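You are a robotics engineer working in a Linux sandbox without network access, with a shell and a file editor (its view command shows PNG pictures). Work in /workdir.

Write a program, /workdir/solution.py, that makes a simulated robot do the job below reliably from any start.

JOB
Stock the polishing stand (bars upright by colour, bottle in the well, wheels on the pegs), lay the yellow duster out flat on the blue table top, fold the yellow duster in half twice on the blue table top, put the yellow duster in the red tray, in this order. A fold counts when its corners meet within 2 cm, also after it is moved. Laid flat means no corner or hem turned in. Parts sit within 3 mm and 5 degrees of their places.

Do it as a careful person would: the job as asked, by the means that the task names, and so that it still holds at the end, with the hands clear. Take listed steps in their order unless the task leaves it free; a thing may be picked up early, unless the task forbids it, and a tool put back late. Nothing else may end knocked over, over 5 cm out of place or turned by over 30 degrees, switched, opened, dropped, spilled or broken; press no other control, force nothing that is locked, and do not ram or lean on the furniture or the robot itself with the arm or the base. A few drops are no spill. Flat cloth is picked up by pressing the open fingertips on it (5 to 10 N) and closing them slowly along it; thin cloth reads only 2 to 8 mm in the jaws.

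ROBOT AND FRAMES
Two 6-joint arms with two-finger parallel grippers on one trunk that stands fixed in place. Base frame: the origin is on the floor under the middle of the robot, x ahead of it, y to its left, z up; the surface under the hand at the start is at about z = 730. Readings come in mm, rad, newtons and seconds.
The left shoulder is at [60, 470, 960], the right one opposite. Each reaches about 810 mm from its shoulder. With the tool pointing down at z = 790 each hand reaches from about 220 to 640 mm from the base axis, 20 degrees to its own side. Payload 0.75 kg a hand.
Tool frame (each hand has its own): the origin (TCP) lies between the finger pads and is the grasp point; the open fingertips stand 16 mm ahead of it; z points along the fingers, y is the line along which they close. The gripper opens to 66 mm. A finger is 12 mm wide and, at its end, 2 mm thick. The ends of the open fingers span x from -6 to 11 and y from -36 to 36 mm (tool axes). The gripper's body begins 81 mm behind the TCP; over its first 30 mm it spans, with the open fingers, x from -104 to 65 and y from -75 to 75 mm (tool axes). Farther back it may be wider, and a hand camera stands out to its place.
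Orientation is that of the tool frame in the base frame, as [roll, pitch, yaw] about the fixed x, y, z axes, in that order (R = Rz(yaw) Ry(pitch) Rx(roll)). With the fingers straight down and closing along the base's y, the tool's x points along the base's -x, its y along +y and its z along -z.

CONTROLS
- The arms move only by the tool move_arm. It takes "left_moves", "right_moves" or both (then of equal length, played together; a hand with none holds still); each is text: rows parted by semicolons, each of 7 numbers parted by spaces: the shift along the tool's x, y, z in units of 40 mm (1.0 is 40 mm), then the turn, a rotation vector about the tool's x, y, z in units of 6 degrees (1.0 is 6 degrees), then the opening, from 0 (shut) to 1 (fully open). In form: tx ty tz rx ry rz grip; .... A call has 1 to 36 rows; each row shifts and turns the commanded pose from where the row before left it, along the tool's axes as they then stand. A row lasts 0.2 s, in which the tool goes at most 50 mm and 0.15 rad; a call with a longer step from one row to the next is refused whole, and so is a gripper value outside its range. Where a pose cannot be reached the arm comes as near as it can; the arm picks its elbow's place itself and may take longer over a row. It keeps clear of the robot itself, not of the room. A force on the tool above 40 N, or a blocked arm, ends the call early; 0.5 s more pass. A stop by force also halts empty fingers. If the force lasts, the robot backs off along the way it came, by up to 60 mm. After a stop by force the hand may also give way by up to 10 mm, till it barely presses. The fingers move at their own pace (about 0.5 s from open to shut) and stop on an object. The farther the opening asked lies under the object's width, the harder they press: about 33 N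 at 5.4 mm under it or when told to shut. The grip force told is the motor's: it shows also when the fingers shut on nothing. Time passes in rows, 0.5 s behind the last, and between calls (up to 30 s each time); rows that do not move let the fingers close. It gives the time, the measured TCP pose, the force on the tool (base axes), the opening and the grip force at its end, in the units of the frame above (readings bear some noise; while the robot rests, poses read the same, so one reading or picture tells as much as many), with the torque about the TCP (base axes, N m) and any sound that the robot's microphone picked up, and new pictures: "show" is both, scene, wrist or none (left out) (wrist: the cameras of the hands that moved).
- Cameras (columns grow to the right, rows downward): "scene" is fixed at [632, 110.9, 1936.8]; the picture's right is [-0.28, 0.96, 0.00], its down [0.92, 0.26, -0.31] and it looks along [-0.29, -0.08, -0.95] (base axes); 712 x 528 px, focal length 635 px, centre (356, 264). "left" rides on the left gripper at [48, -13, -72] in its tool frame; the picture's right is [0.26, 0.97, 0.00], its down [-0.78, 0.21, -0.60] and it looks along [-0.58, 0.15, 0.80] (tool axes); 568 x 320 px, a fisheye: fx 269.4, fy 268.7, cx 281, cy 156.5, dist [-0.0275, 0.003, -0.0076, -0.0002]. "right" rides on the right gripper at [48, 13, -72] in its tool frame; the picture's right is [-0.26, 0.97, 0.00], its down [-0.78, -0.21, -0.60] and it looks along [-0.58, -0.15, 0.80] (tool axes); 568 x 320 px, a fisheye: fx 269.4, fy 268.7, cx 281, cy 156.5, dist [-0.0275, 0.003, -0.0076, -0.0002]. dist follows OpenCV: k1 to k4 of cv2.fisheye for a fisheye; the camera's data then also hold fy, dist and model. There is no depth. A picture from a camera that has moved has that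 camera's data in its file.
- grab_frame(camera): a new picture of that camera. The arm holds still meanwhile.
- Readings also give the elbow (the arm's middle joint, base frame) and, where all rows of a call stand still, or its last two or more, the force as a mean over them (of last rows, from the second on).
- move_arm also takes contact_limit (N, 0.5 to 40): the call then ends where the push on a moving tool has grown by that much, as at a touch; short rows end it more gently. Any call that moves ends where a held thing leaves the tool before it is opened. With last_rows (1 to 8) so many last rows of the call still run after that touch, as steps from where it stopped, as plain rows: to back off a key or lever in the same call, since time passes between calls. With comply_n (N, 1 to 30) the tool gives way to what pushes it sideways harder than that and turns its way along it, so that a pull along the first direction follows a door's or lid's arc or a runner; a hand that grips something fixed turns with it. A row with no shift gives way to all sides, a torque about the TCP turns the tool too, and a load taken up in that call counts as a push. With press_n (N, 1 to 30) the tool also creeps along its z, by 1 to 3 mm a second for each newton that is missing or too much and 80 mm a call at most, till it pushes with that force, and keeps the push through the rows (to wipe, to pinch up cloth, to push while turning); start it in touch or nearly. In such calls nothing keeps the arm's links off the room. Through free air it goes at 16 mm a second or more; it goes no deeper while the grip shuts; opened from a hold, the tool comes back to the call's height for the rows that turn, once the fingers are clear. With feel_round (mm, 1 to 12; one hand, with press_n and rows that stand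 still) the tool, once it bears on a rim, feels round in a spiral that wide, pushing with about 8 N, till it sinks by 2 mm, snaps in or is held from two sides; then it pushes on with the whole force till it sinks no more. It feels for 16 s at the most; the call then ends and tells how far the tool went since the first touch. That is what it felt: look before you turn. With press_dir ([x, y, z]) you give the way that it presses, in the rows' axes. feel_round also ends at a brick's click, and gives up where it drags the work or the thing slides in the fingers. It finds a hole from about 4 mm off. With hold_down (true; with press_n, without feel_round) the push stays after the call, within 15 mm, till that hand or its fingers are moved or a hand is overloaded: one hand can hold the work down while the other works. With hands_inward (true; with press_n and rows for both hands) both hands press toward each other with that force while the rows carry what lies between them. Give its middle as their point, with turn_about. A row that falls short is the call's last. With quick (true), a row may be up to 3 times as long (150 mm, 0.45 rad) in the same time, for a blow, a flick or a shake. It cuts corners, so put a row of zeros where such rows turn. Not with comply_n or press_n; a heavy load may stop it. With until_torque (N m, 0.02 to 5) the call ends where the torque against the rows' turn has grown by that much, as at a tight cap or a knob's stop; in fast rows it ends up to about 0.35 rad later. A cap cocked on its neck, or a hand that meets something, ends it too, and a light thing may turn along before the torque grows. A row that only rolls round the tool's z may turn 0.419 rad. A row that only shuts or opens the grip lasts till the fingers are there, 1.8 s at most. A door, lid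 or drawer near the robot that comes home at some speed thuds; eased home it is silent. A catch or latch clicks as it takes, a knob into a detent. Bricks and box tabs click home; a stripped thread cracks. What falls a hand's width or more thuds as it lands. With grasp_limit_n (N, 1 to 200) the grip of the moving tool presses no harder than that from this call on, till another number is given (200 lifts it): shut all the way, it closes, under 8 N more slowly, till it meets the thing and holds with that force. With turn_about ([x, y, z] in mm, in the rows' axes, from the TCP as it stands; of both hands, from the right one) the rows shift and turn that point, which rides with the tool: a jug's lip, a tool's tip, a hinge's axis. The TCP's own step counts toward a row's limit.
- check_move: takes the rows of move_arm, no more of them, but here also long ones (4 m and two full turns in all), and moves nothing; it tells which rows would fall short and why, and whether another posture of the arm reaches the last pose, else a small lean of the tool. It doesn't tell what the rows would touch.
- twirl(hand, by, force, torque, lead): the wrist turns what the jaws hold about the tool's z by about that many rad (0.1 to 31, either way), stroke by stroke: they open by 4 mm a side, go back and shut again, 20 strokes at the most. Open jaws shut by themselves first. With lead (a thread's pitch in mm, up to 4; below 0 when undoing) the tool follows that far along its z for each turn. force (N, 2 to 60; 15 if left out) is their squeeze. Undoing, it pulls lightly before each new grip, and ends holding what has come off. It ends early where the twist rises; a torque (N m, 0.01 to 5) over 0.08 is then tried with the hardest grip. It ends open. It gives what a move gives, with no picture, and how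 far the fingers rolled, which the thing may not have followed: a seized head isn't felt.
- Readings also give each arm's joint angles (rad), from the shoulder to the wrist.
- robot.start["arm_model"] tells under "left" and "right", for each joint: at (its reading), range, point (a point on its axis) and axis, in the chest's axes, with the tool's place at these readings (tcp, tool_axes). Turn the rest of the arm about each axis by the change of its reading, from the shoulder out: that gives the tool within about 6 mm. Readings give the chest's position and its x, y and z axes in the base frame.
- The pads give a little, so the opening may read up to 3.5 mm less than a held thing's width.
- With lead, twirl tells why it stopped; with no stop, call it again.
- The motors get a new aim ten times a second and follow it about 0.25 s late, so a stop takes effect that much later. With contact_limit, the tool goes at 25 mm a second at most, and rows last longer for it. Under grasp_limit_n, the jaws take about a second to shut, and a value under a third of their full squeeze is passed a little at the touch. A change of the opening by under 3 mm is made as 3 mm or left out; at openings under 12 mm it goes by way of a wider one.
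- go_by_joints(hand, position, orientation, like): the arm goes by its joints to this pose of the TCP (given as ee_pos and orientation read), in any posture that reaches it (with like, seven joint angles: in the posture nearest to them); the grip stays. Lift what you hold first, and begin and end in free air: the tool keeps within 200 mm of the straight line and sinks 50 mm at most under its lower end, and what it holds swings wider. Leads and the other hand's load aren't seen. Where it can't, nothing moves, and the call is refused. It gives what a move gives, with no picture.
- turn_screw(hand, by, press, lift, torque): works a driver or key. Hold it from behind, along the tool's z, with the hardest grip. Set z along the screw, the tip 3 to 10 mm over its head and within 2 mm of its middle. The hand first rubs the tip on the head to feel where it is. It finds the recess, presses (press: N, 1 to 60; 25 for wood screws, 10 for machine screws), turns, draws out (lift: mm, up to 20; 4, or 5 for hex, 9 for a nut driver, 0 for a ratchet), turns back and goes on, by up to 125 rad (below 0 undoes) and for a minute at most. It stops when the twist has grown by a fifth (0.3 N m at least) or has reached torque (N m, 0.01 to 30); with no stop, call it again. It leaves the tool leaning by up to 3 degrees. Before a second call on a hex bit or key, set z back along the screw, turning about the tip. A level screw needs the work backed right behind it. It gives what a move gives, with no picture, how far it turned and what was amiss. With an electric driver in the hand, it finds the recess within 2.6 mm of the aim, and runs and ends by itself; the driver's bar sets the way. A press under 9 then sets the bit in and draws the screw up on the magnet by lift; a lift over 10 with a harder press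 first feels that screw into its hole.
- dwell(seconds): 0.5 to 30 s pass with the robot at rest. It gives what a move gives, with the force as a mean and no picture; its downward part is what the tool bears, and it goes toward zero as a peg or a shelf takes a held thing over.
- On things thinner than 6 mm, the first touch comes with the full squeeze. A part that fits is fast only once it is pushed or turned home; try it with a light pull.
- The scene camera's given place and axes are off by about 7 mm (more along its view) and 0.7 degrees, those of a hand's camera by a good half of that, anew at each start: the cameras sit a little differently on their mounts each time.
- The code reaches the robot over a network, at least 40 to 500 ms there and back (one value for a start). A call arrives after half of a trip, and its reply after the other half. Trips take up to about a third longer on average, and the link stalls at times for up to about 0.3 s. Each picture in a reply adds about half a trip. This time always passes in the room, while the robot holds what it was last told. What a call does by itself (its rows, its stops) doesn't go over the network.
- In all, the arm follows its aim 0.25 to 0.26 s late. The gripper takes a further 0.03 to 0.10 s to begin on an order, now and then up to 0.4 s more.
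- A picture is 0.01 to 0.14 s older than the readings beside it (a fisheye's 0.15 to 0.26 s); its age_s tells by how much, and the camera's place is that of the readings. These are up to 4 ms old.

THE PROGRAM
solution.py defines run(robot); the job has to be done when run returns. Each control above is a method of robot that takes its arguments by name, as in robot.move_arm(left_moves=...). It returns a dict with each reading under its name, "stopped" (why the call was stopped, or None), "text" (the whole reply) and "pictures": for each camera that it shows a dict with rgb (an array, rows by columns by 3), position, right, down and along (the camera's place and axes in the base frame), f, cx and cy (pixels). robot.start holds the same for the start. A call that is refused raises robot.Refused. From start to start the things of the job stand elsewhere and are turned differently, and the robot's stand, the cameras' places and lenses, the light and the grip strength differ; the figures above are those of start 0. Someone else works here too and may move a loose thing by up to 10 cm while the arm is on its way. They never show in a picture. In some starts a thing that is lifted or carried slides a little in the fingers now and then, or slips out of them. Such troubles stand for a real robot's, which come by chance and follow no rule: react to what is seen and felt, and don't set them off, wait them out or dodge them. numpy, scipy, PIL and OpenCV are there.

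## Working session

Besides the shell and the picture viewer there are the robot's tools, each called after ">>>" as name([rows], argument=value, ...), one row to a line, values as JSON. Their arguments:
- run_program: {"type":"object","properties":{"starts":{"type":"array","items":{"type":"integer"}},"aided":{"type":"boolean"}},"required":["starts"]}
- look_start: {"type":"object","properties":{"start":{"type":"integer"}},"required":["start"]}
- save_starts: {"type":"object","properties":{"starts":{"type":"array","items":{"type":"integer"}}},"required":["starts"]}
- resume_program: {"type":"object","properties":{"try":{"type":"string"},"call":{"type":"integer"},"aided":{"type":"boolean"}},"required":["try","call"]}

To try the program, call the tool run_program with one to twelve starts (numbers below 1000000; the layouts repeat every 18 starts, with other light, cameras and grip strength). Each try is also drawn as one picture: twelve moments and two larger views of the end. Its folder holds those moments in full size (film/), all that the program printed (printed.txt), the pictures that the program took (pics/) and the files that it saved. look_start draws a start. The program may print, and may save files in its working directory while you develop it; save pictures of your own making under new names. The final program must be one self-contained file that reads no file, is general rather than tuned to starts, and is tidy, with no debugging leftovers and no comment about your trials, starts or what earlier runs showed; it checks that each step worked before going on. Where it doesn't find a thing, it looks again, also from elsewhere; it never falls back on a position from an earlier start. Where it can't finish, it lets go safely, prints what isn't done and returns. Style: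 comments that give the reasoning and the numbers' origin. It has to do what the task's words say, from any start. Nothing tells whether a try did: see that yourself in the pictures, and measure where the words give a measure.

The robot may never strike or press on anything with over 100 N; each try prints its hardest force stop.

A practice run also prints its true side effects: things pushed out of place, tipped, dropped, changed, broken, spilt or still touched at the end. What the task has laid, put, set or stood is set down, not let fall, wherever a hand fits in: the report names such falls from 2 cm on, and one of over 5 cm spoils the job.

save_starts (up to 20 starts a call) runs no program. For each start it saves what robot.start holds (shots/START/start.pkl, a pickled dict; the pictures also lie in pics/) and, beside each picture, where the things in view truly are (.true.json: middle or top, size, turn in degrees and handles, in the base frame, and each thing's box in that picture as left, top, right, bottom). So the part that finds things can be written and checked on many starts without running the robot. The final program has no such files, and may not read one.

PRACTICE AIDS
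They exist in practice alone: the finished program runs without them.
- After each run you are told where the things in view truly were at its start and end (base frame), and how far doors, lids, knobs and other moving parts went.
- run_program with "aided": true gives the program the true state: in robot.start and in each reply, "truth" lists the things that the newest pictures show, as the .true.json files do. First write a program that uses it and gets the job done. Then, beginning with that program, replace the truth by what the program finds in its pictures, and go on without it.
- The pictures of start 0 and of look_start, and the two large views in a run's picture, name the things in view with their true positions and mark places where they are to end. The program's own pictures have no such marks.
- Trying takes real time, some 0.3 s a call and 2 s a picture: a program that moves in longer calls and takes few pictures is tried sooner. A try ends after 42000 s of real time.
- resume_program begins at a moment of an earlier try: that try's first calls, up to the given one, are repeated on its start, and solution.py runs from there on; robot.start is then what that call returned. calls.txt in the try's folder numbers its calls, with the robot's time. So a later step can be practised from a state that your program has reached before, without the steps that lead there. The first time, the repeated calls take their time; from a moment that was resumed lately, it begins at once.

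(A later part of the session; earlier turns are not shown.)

```bash
cd /workdir && cat src/70_duster.py
```

```text
# ---------------------------------------------------------------- spreading the duster
#
# The duster keeps a crease wherever it is bent back sharply. So a corner that may be turned in is never
# pinched, and the piece in the jaws, which can't turn over, always goes in front when the duster is laid.

X, Y = np.eye(2)
# A hem is pinched with one finger on the bare table, so that no strip is left over that could turn under.
HEM_DEPTH, HEM_END = SPAN / 2 - 3.5, 15.0
HANG = SIDE - 14                        # of the duster below two such pinches
TRAIL = SIDE * 2 ** 0.5 - 28            # and below one such pinch
LAYER = 2.5                             # the duster's thickness
LONG_GRIP = 185.0                       # hands farther apart than this lean little, and hold most of a hem
OPEN_SHARE = 0.72                       # a duster that covers more of its area can't be lying double
TOE = 15 * DEG                          # bows the hanging duster so that its lower corners point away from the robot


class Spreader(Pincher):
    true_hem = X                        # the direction from the hem that the last lay left free, into the duster
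    moves_left = 90                     # it takes about ten to spread it, but luck varies widely

    @property
    def lane(self):
        """From where to where along y the table is free between stand and tray."""
        return self.stand(box_points(*STAND_BOX))[:, 1].max(), self.tray(TRAY)[:, 1].min()

    @property
    def bed(self):
        """The middle of the duster's place: in that lane, as near as platform and table allow."""
        near = max(PLATFORM_X + 84, self.table.p[0] - TABLE_HALF[0] + 20)
        # The right arm runs out of reach when the table stands far to the left, so keep to the stand's side.
        return np.array([near + SIDE / 2, min(self.lane[0] + SIDE / 2 + 34, np.mean(self.lane))])

    @property
    def farthest(self):
        """How far ahead the fingertips may go, for the rails on the wall."""
        return self.table.p[0] + TABLE_HALF[0] - 46

    def duster(self, height=2.0):
        """The duster's outline in a new picture from above."""
        for _ in range(3):
            view = self.look()
            cloth = cloth_in(view, height)
            if cloth:
                self.find_tray(view)
                return cloth
        raise Lost

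    def within_reach(self, middle, apart, toe=0.0):
        """Whether both hands, side by side, can hold the duster so far apart about this point."""
        columns, body = self.obstacles(), hand_points(8)
        return all(any(arm.room(pose) > 0.08 and columns.clearance(pose(body)) > 10 and pose(HAND_BODY)[:, 2].min() > TABLE_Z + 15
                       for pose in reaching(arm, middle + side * apart / 2 * np.r_[Y, 0], -side * np.pi / 2,
                                            least_lean(apart), self.rolls[arm.name] - side * toe))
                   for arm, side in zip(self.arms, (1, -1)))

    def hem_grip(self, cloth, hem, exact, deeper=0.0, away=False):
        """Both hands' poses as far apart on a hem as they can get, or None. With the hands side by side the
        hem faces the robot, or else `away` from it. An `exact` grip has both corners with the ridges along the hem."""
        stations = [HEM_END, hem.length - HEM_END]
        if not exact:
            stations += [station for trim in (20, 45, 70) for station in (HEM_END + trim, hem.length - HEM_END - trim)
                         if hem.length - trim > LONG_GRIP + 2 * HEM_END]
        options, grips = {}, []
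        for arm, station in itertools.product(self.arms, stations):
            at_corner = station < 30 or hem.whole and station > hem.length - 30
            spot = cloth.nearest(hem.start + station * hem.way) + (HEM_DEPTH + deeper) * hem.inward
            turns = (-10, 0, 10) if exact else (-10, 0, 10, 80, 90, 100) if at_corner else (-20, -10, 0, 10, 20, 70, 90, 110)
            options[arm, station] = self.pinch_options(arm, spot, hem.way, turns, SPAN)
        for left, right in itertools.permutations(stations, 2):
            if (abs(left - right) > min(LONG_GRIP, hem.length - 2 * HEM_END - 1)
                    and (cross(hem.inward, hem.way) * (left - right) < 0) == away):
                pair = self.best_pair(options[self.left, left], options[self.right, right])
                if pair:
                    grips.append((pair[0] - abs(left - right) / 20, *pair[1:]))
        return min(grips, key=lambda grip: grip[0])[1:] if grips else None

    def take_hem(self, hem, grip):
        """Pinch a hem. Returns how far apart to hold the hands, the y for their middle that keeps the duster
        in its lane, and how long it hangs."""
        note("HEM", hem.start, hem.end, hem.chance, hem.doubt)
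        apart = self.pinch_both(*grip) - 5
        spare = max(0.0, SIDE - 2 * HEM_END - apart)        # of the held hem, beyond the second hand
        corner_right = norm(tips(self.right)[:2] - hem.start) < hem.length / 2
        self.true_hem = X if spare > 0.8 * SIDE or hem.whole else Y if corner_right else -Y
        return apart, self.bed[1] - spare * (0.45 if corner_right else 0.0), np.hypot(HANG, 0.7 * spare)

    def fling(self, points, apart, toe=0.0):
        """Lift what both hands hold to the first of the points, take it through the others and let go."""
        here, start = (tips(self.left) + tips(self.right))[:2] / 2, points[0]
        via = at((2 * here + start[:2]) / 3, 0.5 * (start[2] - TABLE_Z))
        self.carry_both([via, start - 45 * UP, start], apart, toe=toe, fling=points[1:])
        self.let_go(*self.arms)

    def lay_back(self, hem, grip):
        """Take the duster by a hem that faces the robot, and lay it on its place from the far edge to the near one."""
        apart, y, length = self.take_hem(hem, grip)
        end, toe = np.array([self.bed[0] - SIDE / 2 + 30, y]), TOE * (apart > LONG_GRIP)
        run = min(265.0, self.farthest - 70 - end[0])
        while run > 200 and not self.within_reach(at(end + run * X, length + 40), apart, toe):
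            run -= 5
        note("run", run, apart)
        self.fling(flinging(end, X, run - 230, run, length), apart, toe)

    def lay_forward(self, hem, grip, away):
        """Take the duster by a hem and lay it so that the opposite hem lies before the robot.

        If the held hem faces the robot, this turns the duster over, and that hem is laid back on top of it.
        """
        apart, y, length = self.take_hem(hem, grip)
        end = np.array([self.bed[0] + SIDE / 2, y])
        start = max(0.0, end[0] - self.farthest + 30)
        while start < 80 and not self.within_reach(at(end - start * X, length + 40), apart):
            start += 5
        points = flinging(end, -X, start, 205, length)
        limit = end[0] - (0 if away else 95)
        while len(points) > 5 and not (points[-1][0] <= limit and self.within_reach(points[-1], apart)
                                       and self.within_reach(at(points[-1], 14), apart) | (not away)):
            points.pop()
        x, height = points[-1][0], points[-1][2] - TABLE_Z
        rest = [(x, 14)] if away else [(x, 0.7 * height), (x - 20, 0.4 * height), (x - 55, 26), (x - 80, 13)]
        note("run", start, apart, x, height)
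        if height > 14:
            points += list(paced([points[-1], *(at((x, y), height) for x, height in rest)], 24))[1:]
        self.true_hem = X
        self.fling(points, apart)

    def facing(self, cloth, hem):
        """The turn, and the place for the duster's middle, that bring a hem before both hands; or None."""
        angle = -angle_of(hem.inward)
        outline, ends = ((points - cloth.middle) @ rot_z(angle)[:2, :2].T for points in (cloth.outline, np.array([hem.start, hem.end])))
        near = self.bed[0] - SIDE / 2 + 8 if hem.length > LONG_GRIP else PLATFORM_X + 135     # close hands lean apart
        goal = np.array([min(near - ends[0, 0], self.farthest + 10 - outline[:, 0].max()), self.lane[0] + 28 - outline[:, 1].min()])
        reach = norm(goal + ends - self.right.shoulder[:2]).min()
        fits = goal[1] + outline[:, 1].max() < self.lane[1] + 10 and reach < 665 and abs(angle) < 75 * DEG    # more crumples it
        return (angle, goal) if fits and (abs(angle) > 10 * DEG or norm(goal - cloth.middle) > 12) else None

    def slide(self, cloth, angle, goal):
        """Press both open fingertips on the duster's middle, and turn and shift it on the table."""
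        arm, parts = self.left, eased(max(abs(angle) / 0.09, norm(goal - cloth.middle) / 8))
        heading = bearing(arm, (goal + cloth.middle) / 2) - angle / 2
        for lean in np.array([0, 9, -9, 18, -18, 27, 36]) * DEG:
            path = [tips_at(at(cloth.middle + part ** 2 * (goal - cloth.middle), 0), heading + part * angle, lean)
                    for part in [0, *parts]]
            if min(arm.room(pose) for pose in [hovering(path[0], 75), *path]) > 0.02:
                break
        note("SLIDE", angle / DEG, cloth.middle, goal, lean / DEG)
        self.touch(arm, path[0], FULL_OPEN, 4)
        self.stroke(arm, [pose.raised(arm.pose.p[2] - path[0].p[2]) for pose in path[1:]], FULL_OPEN, 4)
        self.go(arm, hovering(arm.pose, FLIGHT), speed=15)
        self.true_hem = X

    def trail(self, cloth, deeper, repeats):
        """Hang the duster from one of its tips, which untangles it, and lay it out from there."""
        # It folds most easily along its threads, and those run with the hems.
        places = [(-corner.inward, [(corner.point + (HEM_END + deeper) * leg + (HEM_DEPTH + deeper) * unit(other - other @ leg * leg), leg)
                                    if corner.angle > 70 * DEG else (corner.inside(28 + deeper), leg)
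                                    for leg, other in itertools.permutations(corner.legs)])
                  for corner in sorted(cloth.corners(), key=lambda corner: -corner.chance)]
        skip = max(0, repeats - 1) % 3          # taken by the same tip again, it falls the same way
        places = places[skip:] + places[:skip]
        for arm, (out, spots) in itertools.product(self.arms, places + [(X, [(cloth.middle, X), (cloth.middle, Y)])]):
            options = [option for spot, way in spots for option in self.pinch_options(arm, spot, way, (-10, 0, 10), SPAN + deeper)]
            if options:
                break
        # The tip is to go in front, and the wrist has to be able to turn it there.
        turn = self.trail_course() - angle_of(out)
        pose = min(options, key=lambda option: option[0] + abs(wrap(heading_of(option[1]) + turn + 45 * DEG)), default=(0, None))[1]
        self.pinch(arm, pose, SPAN + deeper)
        if arm is self.left:
            self.lay_trail(-45 * DEG + np.clip(wrap(heading_of(pose) + turn + 45 * DEG), -0.8, 0.8))
        else:                           # only fetch it
            self.carry(arm, [tips(arm) + 380 * UP, at(self.bed - (60, 60), 380)])

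    def trail_course(self):
        return max(42 * DEG, np.arccos(min(1.0, (self.farthest - 75 - PLATFORM_X - 130) / TRAIL)))

    def lay_trail(self, heading):
        """Lay what the left hand holds from the near right to the far left. What hangs lowest is always one of
        the duster's own corners, and that comes to lie before both hands."""
        arm, way = self.left, rot_z(self.trail_course())[:2, 0]
        end = np.array([PLATFORM_X + 130, self.bed[1] - 145]) + TRAIL * way
        start, *points = flinging(end, -way, TRAIL - 240, TRAIL - 10, TRAIL + 15)
        self.carry(arm, [at(tips(arm), max(200, tips(arm)[2] - TABLE_Z)), start - 40 * UP, start], heading, fling=points)
        self.let_go(arm)
        self.true_hem = X

    def pinning(self, point, level, way, width, step):
        """The pose with one fingertip at a point and the other `width` away along `way`, lower by `step`.
        Without that step the hand has the axes `level`."""
        R = rot(np.arctan(step / max(width, 25)) * np.cross(UP, np.r_[way, 0])) @ level
        return Pose(point - R @ PINCH + R[:, 1] * np.sign(R[:2, 1] @ way) * width / 2, R)

    def unroll(self, spot, way, lead, thickness, turns=(0, -15, 15)):
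        """Set the shut jaws down `lead` mm before a spot and slide them there. Then one fingertip pins the duster,
        and the other, a layer higher, strokes on along `way`."""
        options = [(*option, arm) for arm in self.arms
                   for option in self.pinch_options(arm, spot + 33 * way, left_of(way), turns, FULL_OPEN)]
        for _, level, arm in sorted(options, key=lambda option: option[0]):
            along = unit(level.R[:2, 1]) * np.sign(level.R[:2, 1] @ way)
            pin = spot + 25 * (way - along)
            first, last = (self.pinning(at(point, thickness), level.R, along, 0, -LAYER) for point in (pin - lead * along, pin))
            if min(arm.room(first), arm.room(hovering(first, 75))) > 0.02:
                self.park(self.other(arm))
                self.fly(arm, hovering(first, 75), opening=0)
                self.go(arm, first.raised(4), last.raised(4), speed=10)
                self.press(arm, 4, 4 + thickness)
                pin, widths = tips(arm), np.linspace(13, FULL_OPEN, 11)
                self.stroke(arm, [self.pinning(pin, level.R, along, width, -LAYER) for width in widths], widths, 4)
                note("unroll", arm.name, pin - (0, 0, 730), tips(arm) - pin)
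                self.go(arm, hovering(arm.pose, FLIGHT), speed=15)
                return
        note("unroll out of reach")

    def iron(self, cloth, corners):
        """Open corners that are turned onto the duster."""
        middle = cloth.quad().mean(0)
        for corner in corners:
            out, short = unit(corner - middle), norm(cloth.nearest(corner) - corner)
            note("IRON", corner, short)
            # The corner's tip lies twice as far in as its fold.
            self.unroll(corner - (2 * short + 15) * out, out, 0, LAYER, range(-45, 46, 15))

    def stretch(self, cloth):
        """Draw out the ripples that would make a fold run askew: press near each slack corner and pull outward."""
        for corner in cloth.slack_corners():
            out = unit(corner - cloth.middle)
            options = [(*option, arm) for arm in self.arms
                       for option in self.pinch_options(arm, corner - 24 * out, out, range(-90, 90, 30), 0)]
            if options:
                _, end, arm = min(options, key=lambda option: option[0])
                self.park(self.other(arm))
                self.touch(arm, end.moved(np.r_[-18 * out, 0]), 0, 3)
                self.play({arm: [arm.pose.moved(arm.slack + np.r_[step * out, 0]) for step in (4, 9, 14, 18)]}, pressing=True)
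                self.go(arm, arm.pose.raised(30), speed=6)      # slowly, since the soft arm springs back as it lifts
                self.let_go(arm)

    def put_down(self, arm):
        """Lay what one hand holds on the duster's place, clear of stand and tray, and let go."""
        end = self.bed - (SIDE / 2 - 30, 95)
        try:
            if holding(arm) and tips(arm)[2] > TABLE_Z + 60:
                if arm is self.left:
                    return self.lay_trail(None)
                self.carry(arm, [at(end + step * X, height) for step, height in ((190, 300), (120, 220), (20, 60), (0, 12))],
                           heading_of(arm.pose))
        except Lost:
            pass
        self.let_go(arm)

    def release(self):
        """Put down whatever the hands hold, and take them out of the picture. The left has more reach and goes last."""
        if holding(self.left) and self.right.width < 16:
            self.let_go(self.right)
            self.park(self.right)
        for arm in sorted(self.arms, key=holding):
            if arm.width < 16 or tips(arm)[2] < TABLE_Z + 55:
                self.put_down(arm)
            self.park(arm)

    def likely_hems(self, cloth, last, sheet):
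        """The hems worth pinching after the lay `last`, the most promising first."""
        opened = cloth.area > OPEN_SHARE * SIDE ** 2
        # Where that lay should have left a true hem, it may look less like one.
        trust = {"O": 0.6, "F": 0.6, "W": 0.2}.get(last, 0.0)
        # If the duster has come out short, the hem that was held is the one that lies turned in.
        suspect = opened and last in ("W", "L") and not (sheet and cloth.frame()[2][0] > SIDE - 8)

        def merit(hem):
            place = -1 if suspect and hem.inward[0] > 0.7 else hem.inward @ (self.true_hem * (not suspect, 1))
            return 2 * place + 4 * hem.chance + 3 * hem.whole + min(hem.length, SIDE - 10) / 12 - max(hem.doubt, 2.5)

        # On an open duster any long hem is a better bet than to begin anew.
        hems = [hem for hem in (cloth.sides() if sheet else cloth.hems()) if opened and hem.length > LONG_GRIP
                or hem.chance + trust * (hem.inward @ self.true_hem > 0.5) > 0.58]
        return sorted(hems, key=merit, reverse=True)

    def next_move(self, cloth, done, gain):
        """A letter for the move that the duster needs next, and that move. `done` has the letters so far:
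        Trail, Walk along a part of a hem, Lay by a whole hem, Forward, Over, Iron, Rotate, Stretch, and ! where one failed.
        `gain` is the share of the duster's area that the last one has brought out."""
        failures, share = done[-6:].count("!"), cloth.area / SIDE ** 2
        lays = "".join(letter for letter in done.split("T")[-1] if letter in "WLFO")
        opened, turned, deeper = share > OPEN_SHARE, lays.endswith(("O", "F")), 3.0 * (failures % 3)
        anew = "T", lambda: self.trail(cloth, 2 * deeper, done[len(done.rstrip("T!")):].count("T"))
        # A duster that lies double passes for a smaller one, and a lay by its corners only clamps the layers.
        doubled = lays.endswith("LL") and not opened
        if not (done or opened) or doubled or len(lays) + failures >= (14 if opened or turned else 7 if share > 0.6 else 4):
            return anew
        if turned and "R" not in done[-2:] and cloth.outline[:, 0].min() < self.table.p[0] - TABLE_HALF[0] + 4:
            return "R", lambda: self.slide(cloth, 0.0, cloth.middle + 55 * X)      # what looks like a hem is the table's edge
        sheet = share > 0.85 and cloth.square()
        if (sheet or turned) and not done.endswith("I"):
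            corners = [corner for corner, short in zip(cloth.quad(), cloth.shortfalls())
                       if BLUNT <= short < 45 and (sheet or corner[0] < cloth.middle[0])]
            if corners:
                return "I", lambda: self.iron(cloth, corners)
        # A corner that ironing hasn't opened is turned under. If a fling doesn't free it, it has to come on top.
        since = done.replace("O", "T").split("T")[-1]
        over = since.count("LI") + since.count("WI") > 1 if sheet else opened and done.endswith(("W", "L")) and abs(gain) < 0.03
        hems = self.likely_hems(cloth, lays[-1:], sheet)
        for hem in hems:
            for exact, away in itertools.product((True, False) if hem.whole else (False,), (False, True)):
                if away and not (hem.whole or opened and hem.length > LONG_GRIP + 2 * HEM_END):
                    continue
                grip = self.hem_grip(cloth, hem, exact, deeper, away)
                if grip and (away or over):
                    return "F" if away else "O", lambda: self.lay_forward(hem, grip, away)
                if grip:
                    return "L" if hem.whole else "W", lambda: self.lay_back(hem, grip)
                if hem.whole and not exact and hem.inward[0] > 0.8 and not done.endswith("R") and self.facing(cloth, hem):
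                    return "R", lambda: self.slide(cloth, *self.facing(cloth, hem))
        for hem in hems if "R" not in done[-2:] else ():
            if self.facing(cloth, hem):
                return "R", lambda: self.slide(cloth, *self.facing(cloth, hem))
        return anew

    def spread(self):
        """Lay the duster out flat. Returns its outline.

        Trailed, it shows a corner with a stretch of its hems. Held there and at a point of one hem, it hangs
        with that corner's other hem free, and so that shows whole when it is laid. By that it is laid out.
        """
        done, area = "", 0.0
        while self.moves_left > 0:
            self.moves_left -= 1
            try:
                cloth = self.duster()
                cloth_truth(self, "SPREAD?")
                note("RECT", cloth.frame()[2], cloth.shortfalls(), cloth.area ** .5, [(round(float(k.doubt), 1), round(float(k.chance), 1)) for k in cloth.corners() if k.doubt < 4.5], [(round(h.length), h.whole) for h in cloth.hems()])
                self.done = done  # dbg
                checkpoint(self)
                # A corner that has been ironed open stands up a little, and so looks shorter.
                flat = cloth.flat(BLUNT + 4 * done.endswith(("I", "S")))
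                if flat and (done.endswith("S") or not len(cloth.slack_corners())):
                    note("FLAT")
                    return cloth
                letter, move = ("S", lambda: self.stretch(cloth)) if flat else self.next_move(cloth, done, (cloth.area - area) / SIDE ** 2)
                done, area = done + letter, cloth.area
                note("DOING", done)
                move()
            except Lost:
                done += "!"
                note("LOST", done, [l.split(", in ")[1] for l in traceback.format_exc().split("\n") if ", in " in l][1:])
            self.release()
        raise Failed("the duster could not be laid out flat")
```

```bash
cd /workdir && cat src/55_cloth.py src/60_hands.py
```

```text
# ---------------------------------------------------------------- seeing the duster

SIDE = 292.0                            # of the square duster, measured in pictures of it lying flat
STEP = 2.0
BLUNT = 10.0                            # a corner that stays so far inside the square is turned in
SHORTEST_HEM = 85.0                     # on less there is no room for both hands


def cross(a, b):
    return a[..., 0] * b[..., 1] - a[..., 1] * b[..., 0]


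def meeting(first, second):
    """Where two lines, a point and a direction each, cross."""
    (a, u), (b, v) = first, second
    return a + u * cross(b - a, v) / (cross(u, v) + 1e-9)


class Corner:
    """A point of the outline with the directions of the two borders that leave it."""

    def __init__(self, point, legs, bow, view):
        self.point, self.legs = point, legs
        self.inward = unit(legs[0] + legs[1])
        self.angle = np.arccos(np.clip(legs[0] @ legs[1], -1, 1))
        # How unlike the duster's own corner it is, whose hems run straight and at a right angle: 1 to 2 for those.
        self.doubt = abs(self.angle - np.pi / 2) / (10 * DEG) + bow / 2
        # Folds make corners too, but mostly blunt ones, and their bulges are unevenly lit.
        grid = np.array([(a, b, 1) for a in range(5, 50, 3) for b in range(5, 50, 3) if a + b < 62], float)
        shade = np.log(view.colours(view.project(grid @ [[*legs[0], 0], [*legs[1], 0], at(point, 2)]), 0.5)[:, :2].mean(1) + 4)
        uneven = np.std(shade - grid @ np.linalg.lstsq(grid, shade, rcond=None)[0])
        self.chance = 1 / (1 + np.exp(max(0.0, self.angle - np.pi / 2) / (10 * DEG)) * (uneven / 0.06) ** 1.6)

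    @property
    def clean(self):
        return self.doubt < 3.3

    def inside(self, depth):
        return self.point + depth * self.inward


class Hem:
    """A straight stretch of the outline from a corner on; a whole one ends at the next corner."""

    def __init__(self, start, end, side, whole, chance=1.0, doubt=0.0):
        self.start, self.end, self.whole, self.chance, self.doubt = start, end, whole, chance, doubt
        self.way, self.length = unit(end - start), norm(end - start)
        self.inward = side * left_of(self.way)


class Cloth:
    """The duster's outline on the table, counterclockwise, with a point every STEP mm."""

    def __init__(self, view, blob, height):
        self.view = view
        contours = cv2.findContours(blob.astype(np.uint8), cv2.RETR_EXTERNAL, cv2.CHAIN_APPROX_NONE)[0]
        pixels = gaussian_filter1d(max(contours, key=len)[:, 0].astype(float), 1.0, axis=0, mode="wrap")
        pixels = self.on_edge(pixels)
        points = view.lift(pixels, height)[:, :2]
        if cross(points, np.roll(points, -1, 0)).sum() < 0:
            points = points[::-1]
        along = np.r_[0, np.cumsum(norm(points - np.roll(points, -1, 0)))]
        self.outline = np.array([np.interp(np.arange(0, along[-1], STEP), along[:-1], axis) for axis in points.T]).T
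        self.area = cross(points, np.roll(points, -1, 0)).sum() / 2
        self.middle = view.lift(mask_pixels(blob).mean(0), height)[:2]
        pixels = view.project(np.c_[self.outline, np.full(len(self.outline), TABLE_Z + height)])
        columns, rows = np.rint(pixels).astype(int).T
        self.free = view.shows(pixels) & grown(view.clear, -3)[rows.clip(0, blob.shape[0] - 1),
                                                               columns.clip(0, blob.shape[1] - 1)]

    def on_edge(self, pixels):
        """Move border pixels to where the colour is half way from yellow to its surroundings."""
        along = unit(np.roll(pixels, -2, 0) - np.roll(pixels, 2, 0))
        normals, offsets = np.c_[-along[:, 1], along[:, 0]], np.arange(-3, 3.1, 0.5)
        yellow = self.view.colours(pixels[:, None] + offsets[:, None] * normals[:, None]) @ (1.0, 0.3, -1.0)
        change = np.diff(yellow, axis=1) ** 2
        shift = change @ (offsets[1:] - 0.25) / (change.sum(1) + 1e-6)
        return pixels + gaussian_filter1d(shift, 1.0, mode="wrap")[:, None] * normals

    def corners(self):
        """The outline's convex bends, sharpest first."""
        points, span = self.outline, int(30 / STEP)
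        back, ahead = unit(np.roll(points, span, 0) - points), unit(np.roll(points, -span, 0) - points)
        angles = np.arctan2(cross(ahead, back), np.sum(ahead * back, 1)) % (2 * np.pi)
        found = []
        for k in np.argsort(angles):
            around = np.arange(k - span, k + span + 1) % len(points)
            if angles[k] > 140 * DEG or angles[around].min() < angles[k] or not self.free[around[5:-5]].all():
                continue
            lines, bow = [], 0.0
            for side in (1, -1):
                leg = (k + side * np.arange(int(8 / STEP), int(60 / STEP))) % len(points)
                leg = points[leg[self.free[leg]]] if self.free[leg].sum() > 8 else points[leg]
                axes = np.linalg.svd(leg - leg.mean(0))[2]
                lines.append((leg.mean(0), axes[0] * np.sign(axes[0] @ (leg.mean(0) - points[k]))))
                bow = max(bow, np.abs((leg - leg.mean(0)) @ axes[1]).max())
            meet = meeting(*lines)
            blunt = norm(meet - points[k])
            found.append(Corner(meet if blunt < 8 else points[k], (lines[0][1], lines[1][1]), max(bow, blunt / 3), self.view))
        return found

    def hems(self):
        """The straight stretches of the outline that begin at a corner."""
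        corners, found = [corner for corner in self.corners() if corner.doubt < 4.5], []
        for corner, side in itertools.product(corners, (1, -1)):
            first = np.argmin(norm(self.outline - corner.point))
            indices = (first + side * np.arange(int((SIDE + 24) / STEP))) % len(self.outline)
            run = self.outline[indices] - corner.point
            for k in range(len(run) - 1, int(SHORTEST_HEM / STEP), -1):
                way, length = unit(run[k]), norm(run[k])
                if (np.abs(cross(run[:k], way)).max() < 4 + length / 30 and way @ corner.legs[side < 0] > np.cos(20 * DEG)
                        and length > SHORTEST_HEM and self.free[indices[:k]].mean() > 0.8):
                    partners = [other for other in corners if norm(other.point - corner.point - run[k]) < 28
                                and norm(other.point - corner.point) > SIDE - 30]
                    if not partners or partners[0].chance < corner.chance:
                        found.append(Hem(corner.point, corner.point + run[k], side, False, corner.chance, corner.doubt))
                    if partners and side > 0:
                        # A fold across the duster has two square corners as well, so a whole hem is less sure.
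                        other = partners[0]
                        chance = np.sort([corner.chance, other.chance]) @ (0.3, 0.7) - 0.15
                        found.append(Hem(corner.point, other.point, side, True, chance, max(corner.doubt, other.doubt)))
                    break
        return found

    def rectangle(self):
        """Corners of the rectangle along whose sides most of the outline runs, counterclockwise."""
        points = self.outline[self.free]
        (x, y), size, angle = cv2.minAreaRect(points.astype(np.float32))

        def misses(v):
            local = np.abs((points - v[:2]) @ rot_z(v[2])[:2, :2])
            return (local - v[3:]).max(1)

        v = least_squares(misses, [x, y, angle * DEG, size[0] / 2, size[1] / 2], loss="cauchy",
                          f_scale=2.0, x_scale=[1, 1, 0.01, 1, 1]).x
        return v[:2] + (v[3:] * [(1, 1), (-1, 1), (-1, -1), (1, -1)]) @ rot_z(v[2])[:2, :2].T

    def frame(self):
        """That rectangle's middle, the direction of its sides that point away from the robot, and its depth and width."""
        corners = self.rectangle()
        sides = np.roll(corners, -1, 0) - corners
        k = np.argmax(unit(sides)[:, 0])
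        return corners.mean(0), unit(sides[k]), norm(sides[[k, k - 1]])

    def chord(self, point, way, half_width=12.0):
        """The middle and the length of the cloth's extent along `way` through a point."""
        offsets = self.outline - point
        along = offsets[np.abs(cross(offsets, way)) < half_width] @ way
        if not along.min(initial=0) < 0 < along.max(initial=0):
            raise Lost
        back, front = np.median(along[along < 0]), np.median(along[along > 0])
        return point + (back + front) / 2 * way, front - back

    def edge(self, point, way, half_width):
        """Where that extent ends."""
        middle, length = self.chord(point, way, half_width)
        return middle + length / 2 * way

    def nearest(self, point):
        return self.outline[np.argmin(norm(self.outline - point))]

    def square(self):
        """Whether the whole square shows, its corners perhaps turned in."""
        return np.abs(sides_of(self.rectangle()) - SIDE).max() < 22

    def quad(self):
        """Where the hems would meet if they ran straight on at each corner of that rectangle."""
        corners, meets = self.rectangle(), []
        for k, corner in enumerate(corners):
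            lines = []
            for other in corners[[k - 1, k - 3]]:
                way, offsets = unit(other - corner), self.outline - corner
                along, aside = offsets @ way, cross(way, offsets)
                near = (np.abs(aside) < 25) & (along > 30) & (along < 150)
                fit = least_squares(lambda v: v[0] + v[1] * along[near] / 100 - aside[near], [0, 0], loss="cauchy").x if near.any() else (0, 0)
                lines.append((corner + fit[0] * left_of(way), way + fit[1] / 100 * left_of(way)))
            meets.append(meeting(*lines))
        return np.array(meets)

    def shortfalls(self):
        """How far the outline stays from each of those points."""
        return np.array([norm(self.outline - corner).min() for corner in self.quad()])

    def sides(self):
        """The hems of that square, less what is turned in at their ends."""
        corners, trims = self.quad(), [1.4 * short * (short > BLUNT) for short in self.shortfalls().clip(0, 35)]
        ways = unit(corners - np.roll(corners, 1, 0))
        return [Hem(corners[k - 1] + trims[k - 1] * ways[k], corners[k] - trims[k] * ways[k], 1, True,
                    1 - 0.6 * (trims[k - 1] > 0) - 0.6 * (trims[k] > 0)) for k in range(4)]

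    def flat(self, blunt):
        return (self.area > 0.96 * SIDE ** 2 and np.abs(sides_of(self.rectangle()) - SIDE).max() < 14
                and sides_of(self.quad()).min() > SIDE - 24 and self.shortfalls().max() < blunt)

    def slack_corners(self):
        """The ends of the diagonals that ripples have shortened. The corners' roundness takes 8 mm of a taut one."""
        ends = np.array([self.nearest(corner) for corner in self.quad()])
        return ends[norm(ends - np.roll(ends, 2, 0)) < SIDE * 2 ** 0.5 - 13]

    def folded(self, length):
        """Whether the outline is a neat rectangle, half the duster's side by `length`. A fold's bend takes up to 5 mm,
        and layers that miss each other by 2 cm add 1 cm or more."""
        size = np.sort(self.frame()[2])
        excess = (size / (SIDE / 2, length) - 1) * SIDE / 2
        return -11 < excess.min() and excess.max() < 10 and self.area > 0.93 * size.prod() and self.shortfalls().max() < 18


def sides_of(corners):
    return norm(corners - np.roll(corners, -1, 0))


def cloth_in(view, height=2.0):
    """The duster as a picture shows it, taken to lie so high over the table; None if it doesn't show."""
    # The arms are known only roughly by their poses. Better, all that is neither duster nor table hides something.
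    known, view.clear = view.clear, np.ones_like(view.clear)
    yellow, (u, v) = view.painted("yellow"), (view.chroma - view.reference).transpose(2, 0, 1)
    view.clear = known | grown(grown(yellow | (v - u > -0.2) & (view.light > 22), 2), -2)
    found = blobs(grown(grown(yellow, 2), -2), 300)
    return Cloth(view, found[0], height) if found else None
# ---------------------------------------------------------------- pinching and carrying cloth

PINCH = np.array([TIP_X, 0.0, TIP])     # where the fingertips meet, in the tool frame
SPAN = 36.0                             # the opening with which a pinch begins; from less the cloth slips out
PRESS = 6.0                             # N; with the joints' friction the fingertips then press about 9
TILTS = np.arange(-24, 79, 3) * DEG
# Corner points of the hand: its bracket, the room that this needs as it comes down, rails, camera, wrist and fingers.
HAND_SHAPE = np.vstack([box_points(-104, 0, -42, 42, -111, -81), box_points(-118, 0, -42, 42, -240, -111),
                        box_points(-28, 28, -75, 75, -111, -81), box_points(30, 72, -34, 34, -110, -61),
                        box_points(-45, 45, -45, 45, -260, -140), box_points(-2, 9, -20, 20, TIP, TIP)])


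class Lost(Exception):
    """A hand did not get the duster, or no longer has it."""


def tips_at(point, heading, lean=0.0, pitch=0.0, roll=0.0):
    """A hand with its fingertips at a point, and the ridge in its jaws along `heading`. The fingers swing from
    straight down by `lean` along the ridge, which leaves the jaws level, and then by `pitch` to its left."""
    R = rot(pitch * rot_z(heading)[:, 0]) @ hand_turn(heading, lean) @ rot_z(-roll)
    return Pose(point - R @ PINCH, R)


def reaching(arm, point, heading, least=-np.inf, roll=0.0):
    """Such poses for each of the TILTS in the arm's plane, with no less lean than `least`."""
    off = bearing(arm, point) - heading
    leans = np.maximum(least, np.arcsin(np.sin(TILTS) * np.cos(off)))
    pitches = np.arctan(np.tan(TILTS) * np.sin(off))
    return [tips_at(point, heading, lean, pitch, roll) for lean, pitch in zip(leans, pitches)]


def least_lean(apart):
    """Hands that face each other have to lean apart by so much, or their brackets meet."""
    return min(36 * DEG, (255 - apart) * 0.22 * DEG)


def tips(arm):
    return arm.pose(PINCH)


def holding(arm):
    return 0.8 < arm.width < 16         # empty jaws read 0, a pinch of the duster 2 and more


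def closing(span, step):
    """Openings, one for each row, that shut the jaws slowly. They take no small steps under 12 mm."""
    return np.r_[np.linspace(span, 13, int(span / step) - 1)[1:], 0, 0]


def angle_of(way):
    return np.arctan2(way[1], way[0])


def left_of(way):
    return np.array([-way[1], way[0]])


def bearing(arm, point):
    """The heading from the shoulder to a point: leaning this way lengthens the reach most."""
    return angle_of(point[:2] - arm.shoulder[:2])


def skid(arm, point):
    """How far a hand slides outward as it presses there and its soft joints give: 5 mm at a reach of 650."""
    out = (point - arm.shoulder) * (1, 1, 0) / 650
    return 5.5 * out * norm(out)


def heading_of(pose):
    """The heading that a hand has when it is set upright by the shortest turn."""
    axis = np.cross(pose.R[:, 2], -UP)
    return angle_of(-rot(unit(axis) * np.arctan2(norm(axis), -pose.R[2, 2])) @ pose.R[:, 0])


def hands_gaps(lefts, rights):
    """The gap between the hands for each pair of these poses: the widest slab that fits between them."""
    yaw = angle_of(lefts[0](PINCH) - rights[0](PINCH))
    normals = np.array([(rot_z(yaw + turn * DEG) @ rot_y(tilt * DEG))[:, 0]
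                        for turn in (-30, 0, 30) for tilt in range(-45, 46, 15)]).T
    left, right = (np.array([pose(HAND_SHAPE) for pose in poses]) @ normals for poses in (lefts, rights))
    return (left.min(1)[:, None] - right.max(1)).max(2)


def forearm_gap(arm, pose, other):
    """How near the other hand, at its pose, is to the axis of this arm's forearm."""
    return norm(np.linspace(*arm.joints_at(arm.solve(pose)), 12)[:, None] - other(HAND_BODY)).min()


def paced(stations, speed):
    """One row of numbers for each row of a move through these stations."""
    lengths = np.r_[0, np.cumsum(norm(np.diff(stations, axis=0)) + 1e-3)]
    marks = lengths[-1] * np.r_[0, eased(lengths[-1] / speed)]
    return np.array([np.interp(marks, lengths, column) for column in np.transpose(stations)]).T


def flinging(end, way, start, run, length):
    """The points, one for each row, at which the fingertips fling out what hangs `length` below them, and lay it down.

    Let straight down, its lower end would as likely turn under as not. So the hands go along `way` for half of its
    swing, from `start` to `run` beyond the `end`, and drop as it whips out ahead of them. Then they draw it back, slowly
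    lest it slide on. The numbers are those that opened the worst curled ends in a model of a hanging chain.
    """
    low = 0.54 * length
    swing = [(start, length + 40), (0.47 * start + 0.53 * run, length + 22), (run, length + 40), (run - 32, min(length, low + 122))]
    drag = paced([(run - 46, low), (0.56 * (run - 46), 0.8 * low), (0.24 * (run - 46), 0.45 * low), (8, 24), (0, 9)], 28)
    return [at(end + step * way, height) for step, height in [*swing, *drag]]


class Pincher(Stocker):
    rolls = None                        # by how much each hand, as it pinched, was turned from facing the other

    def carried(self, arm, options, quick_rows):
        """A path through one of each row's poses: it tilts the hand as little and as smoothly as the reach and
        the things around allow. The first row of `options` is where the hand stands."""
        offs = np.array([rotvec(arm.pose.R @ pose.R.T) for pose in options[0]])
        first = np.argmin(norm(offs))
        columns, body = self.obstacles(), hand_points(8)
        change, calm_rows = np.abs(TILTS - TILTS[:, None]), len(options) - 1 - quick_rows
        totals, rows, choices, joints = 9 * change[first], [], [], []
        for k, poses in enumerate(options[1:], 1):
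            askew = rot(offs[first] * max(0.0, 1 - k / max(12, 0.6 * calm_rows)))     # what the hand is turned otherwise goes out on the way
            rows.append([Pose(pose(PINCH) - askew @ pose.R @ PINCH, askew @ pose.R) for pose in poses])
            joints.append(np.array([arm.solve(pose) for pose in rows[-1]]))
            rooms = np.minimum(joints[-1] - arm.low, arm.high - joints[-1]).min(1)
            gaps = np.array([min(columns.clearance(pose(body)), pose(HAND_BODY)[:, 2].min() - TABLE_Z) for pose in rows[-1]])
            steps = change + 99 * (change > (7 if k <= calm_rows else 19) * DEG)
            if k > calm_rows:           # a joint turns 0.4 rad in a row; for more, the row lasts longer
                steps = steps + 20 * (np.abs(joints[-1][:, None] - joints[-2]).max(2) - 0.36).clip(0)
            choices.append((totals + steps).argmin(1))
            totals = (totals + steps).min(1) + 0.3 * np.abs(TILTS) + 100 * (0.05 - rooms).clip(0) + 0.3 * (15 - gaps).clip(0)
            totals += (0.75 - joints[-1][:, 2]).clip(0)     # with the elbow bent less, under 2 cm of reach are left
        path, k = [], totals.argmin()
        for poses, choice in zip(rows[::-1], choices[::-1]):
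            path.insert(0, poses[k])
            k = choice[k]
        gap, room = min(columns.clearance(pose(body)) for pose in path), min(arm.room(pose) for pose in path)  # dbg
        if gap < 8 or room < 0: note("CARRY TIGHT", arm.name, gap, room)  # dbg
        return path

    def carry(self, arm, points, heading=None, speed=22.0, fling=()):
        """Take the fingertips through the points, and then through those of a `fling`, one in each row.
        By the last of the former the hand is turned to `heading`, or else in line with the arm."""
        points = paced([tips(arm), *points], speed)
        near, far = bearing(arm, points[0]), bearing(arm, points[-1])
        headings = np.linspace(near + wrap(heading_of(arm.pose) - near),
                               far + (0.0 if heading is None else wrap(heading - far)), len(points))
        rows = [*zip(points, headings), *((point, headings[-1]) for point in fling)]
        self.bear({arm: self.carried(arm, [reaching(arm, *row) for row in rows], len(fling))}, len(fling))

    def carry_both(self, middles, apart, speed=22.0, toe=0.0, fling=(), slope=0.0):
        """The same for the middle between both hands' fingertips. By the second point the hands are so far apart
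        and side by side, the line between them rising to the left by the angle `slope`. With `toe` they turn
        the ends of what they hold away from the robot."""
        left, right = tips(self.left), tips(self.right)
        undone = np.maximum(0.0, 1 - np.arange(len(middles) + 1) / 2)
        yaws, spans = undone * wrap(angle_of(left - right) - np.pi / 2), apart + undone * (norm(left - right) - apart)
        slopes = slope + undone * (np.arcsin(unit(left - right)[2]) - slope)
        stations = [*paced(np.c_[[(left + right) / 2, *middles], 200 * yaws, slopes, spans], speed),     # a turn counts 200 mm a rad
                    *((*point, 0.0, slope, apart) for point in fling)]
        paths = {arm: self.carried(arm, [
            reaching(arm, (x, y, z) + side * span / 2 * rot_z(turn / 200) @ (0, np.cos(rise), np.sin(rise)), turn / 200 - side * np.pi / 2,
                     least_lean(span), self.rolls[arm.name] - side * toe)
            for x, y, z, turn, rise, span in stations], len(fling))
            for arm, side in zip(self.arms, (1, -1))}
        gap = min(hands_gaps([a], [b]).min() for a, b in zip(*paths.values()))  # dbg
        if gap < 10: note("HANDS TIGHT", gap)  # dbg
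        self.bear(paths, len(fling))

    def bear(self, paths, quick_rows=0):
        """Play paths, their last rows in a quick call, and make sure that the hands still hold."""
        count = len(next(iter(paths.values()))) - quick_rows
        for part, options in [(slice(count), {})] + [(slice(count, None), {"quick": True})] * (quick_rows > 0):
            if self.play({arm: path[part] for arm, path in paths.items()}, **options):
                raise Lost
            self.check_hold(*paths)

    def check_hold(self, *arms):
        if not all(holding(arm) for arm in arms):
            raise Lost

    def pinch_options(self, arm, spot, along, turns, span):
        """(cost, pose) for the ways to pinch at a spot, with the ridge turned from the direction `along` by
        one of `turns`. Upright and unturned is best."""
        columns, points, ahead = self.obstacles(), hand_points(span), bearing(arm, spot)
        options = []
        for turn, flip in itertools.product(np.multiply(turns, DEG), (0, np.pi)):
            heading = angle_of(along) + turn + flip
            off = abs(wrap(heading - ahead))
            for lean in np.arange(-36, 37, 6) * DEG if off < 150 * DEG else ():
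                pose = tips_at(at(spot, 0), heading, lean)
                if min(arm.room(pose), arm.room(hovering(pose, 75))) > 0.02:
                    gap = min(columns.clearance(pose(points)), columns.clearance(hovering(pose, 75)(points)))
                    if gap > 4:
                        options.append((1.5 * abs(lean) + lean ** 2 + abs(turn) + 0.25 * off - min(gap, 20) / 20, pose))
        return options

    def pinch_pose(self, arm, spot, along, turns=(0,), span=SPAN):
        """The best of those poses, or None."""
        options = self.pinch_options(arm, spot, along, turns, span)
        return min(options, key=lambda option: option[0], default=(0, None))[1]

    def best_pair(self, lefts, rights):
        """Of both hands' options, the cheapest pair (cost, left pose, right pose) that leaves room between the
        hands, and with which the wrists can turn till the hands are side by side; or None."""
        if not lefts or not rights:
            return None
        turn = wrap(np.pi / 2 - angle_of(lefts[0][1](PINCH) - rights[0][1](PINCH)))
        costs = [np.array([cost + 99 * (abs(wrap(heading_of(pose) - bearing(arm, pose.p)) + turn) > 145 * DEG)
                           for cost, pose in options]) for arm, options in zip(self.arms, (lefts, rights))]
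        lefts, rights = ([pose for _, pose in options] for options in (lefts, rights))
        totals = costs[0][:, None] + costs[1] + 99 * (hands_gaps(lefts, rights) < 15) + abs(turn) / 2
        for i, k in zip(*np.unravel_index(totals.argsort(axis=None), totals.shape)):
            if totals[i, k] > 50 or abs(turn) > 112 * DEG:
                return None
            # Closer than 65 mm the robot takes the arms to meet.
            if min(forearm_gap(self.left, lefts[i], rights[k]), forearm_gap(self.right, rights[k], lefts[i])) > 70:
                return totals[i, k], lefts[i], rights[k]
        return None

    def pinch_both(self, left, right, span=SPAN, together=False):
        """Pinch at both poses, the nearer one first, since the other arm reaches over it. Returns their distance.

        Closing `together`, both hands press before either draws the duster out of shape.
        """
        facing = angle_of(left(PINCH) - right(PINCH))
        self.rolls = {"left": heading_of(left) - facing - np.pi, "right": heading_of(right) - facing}
        for arm, pose in sorted(zip(self.arms, (left, right)), key=lambda pair: pair[1].p[0]):
            if together:
                self.touch(arm, pose.moved(-skid(arm, pose.p)), span, PRESS)
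            else:
                self.pinch(arm, pose, span)
        if together:
            # Meanwhile they draw apart a little, or the ridge between them would come out crooked.
            rows = {arm: [(side * 0.6 * rot_z(facing)[:, 0], np.zeros(3), width, arm.side) for width in closing(span, 5)]
                    for arm, side in zip(self.arms, (1, -1))}
            if self.send(rows, {"grasp_limit_n": 200}):
                self.hold_still({arm: 0 for arm in self.arms}, 2)       # the ridge shifting in the jaws can stop them
            note("pinched both", self.left.width, self.right.width)
            self.check_hold(*self.arms)
        return norm(tips(self.left) - tips(self.right))

    def touch(self, arm, pose, span, force):
        """Come down on the table at a pose, the fingers `span` apart."""
        if pose is None or self.fly(arm, hovering(pose, 75), opening=span) or self.go(arm, hovering(pose, 18), speed=15):
            raise Lost
        self.play({arm: [pose.raised(9)]})
        self.press(arm, force, 8)
        note("pressed", arm.name, tips(arm), arm.pose.p - pose.p, arm.force, "heading", heading_of(pose) / DEG, "lean", np.arccos(min(1, -pose.R[2, 2])) / DEG)

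    def stroke(self, arm, path, widths, force):
        """Go through a path on the table while the fingertips keep pressing."""
        self.play({arm: path}, {arm: widths}, pressing=True, press_n=force, press_dir=list(arm.aim_R.T @ -UP), grasp_limit_n=200)

    def pinch(self, arm, pose, span=SPAN):
        """Press the open fingertips on the table at a pose and close them."""
        self.touch(arm, pose, span, PRESS)
        widths = closing(span, 6)
        self.stroke(arm, [arm.pose] * len(widths), widths, PRESS)
        note("pinched", arm.name, arm.pose.p - pose.p, arm.force, arm.width)
        self.check_hold(arm)

    def let_go(self, *arms):
        self.hold_still({arm: 24.0 for arm in arms}, 2)
        self.play({arm: line(arm.pose, hovering(arm.pose, FLIGHT), 15) for arm in arms})
```

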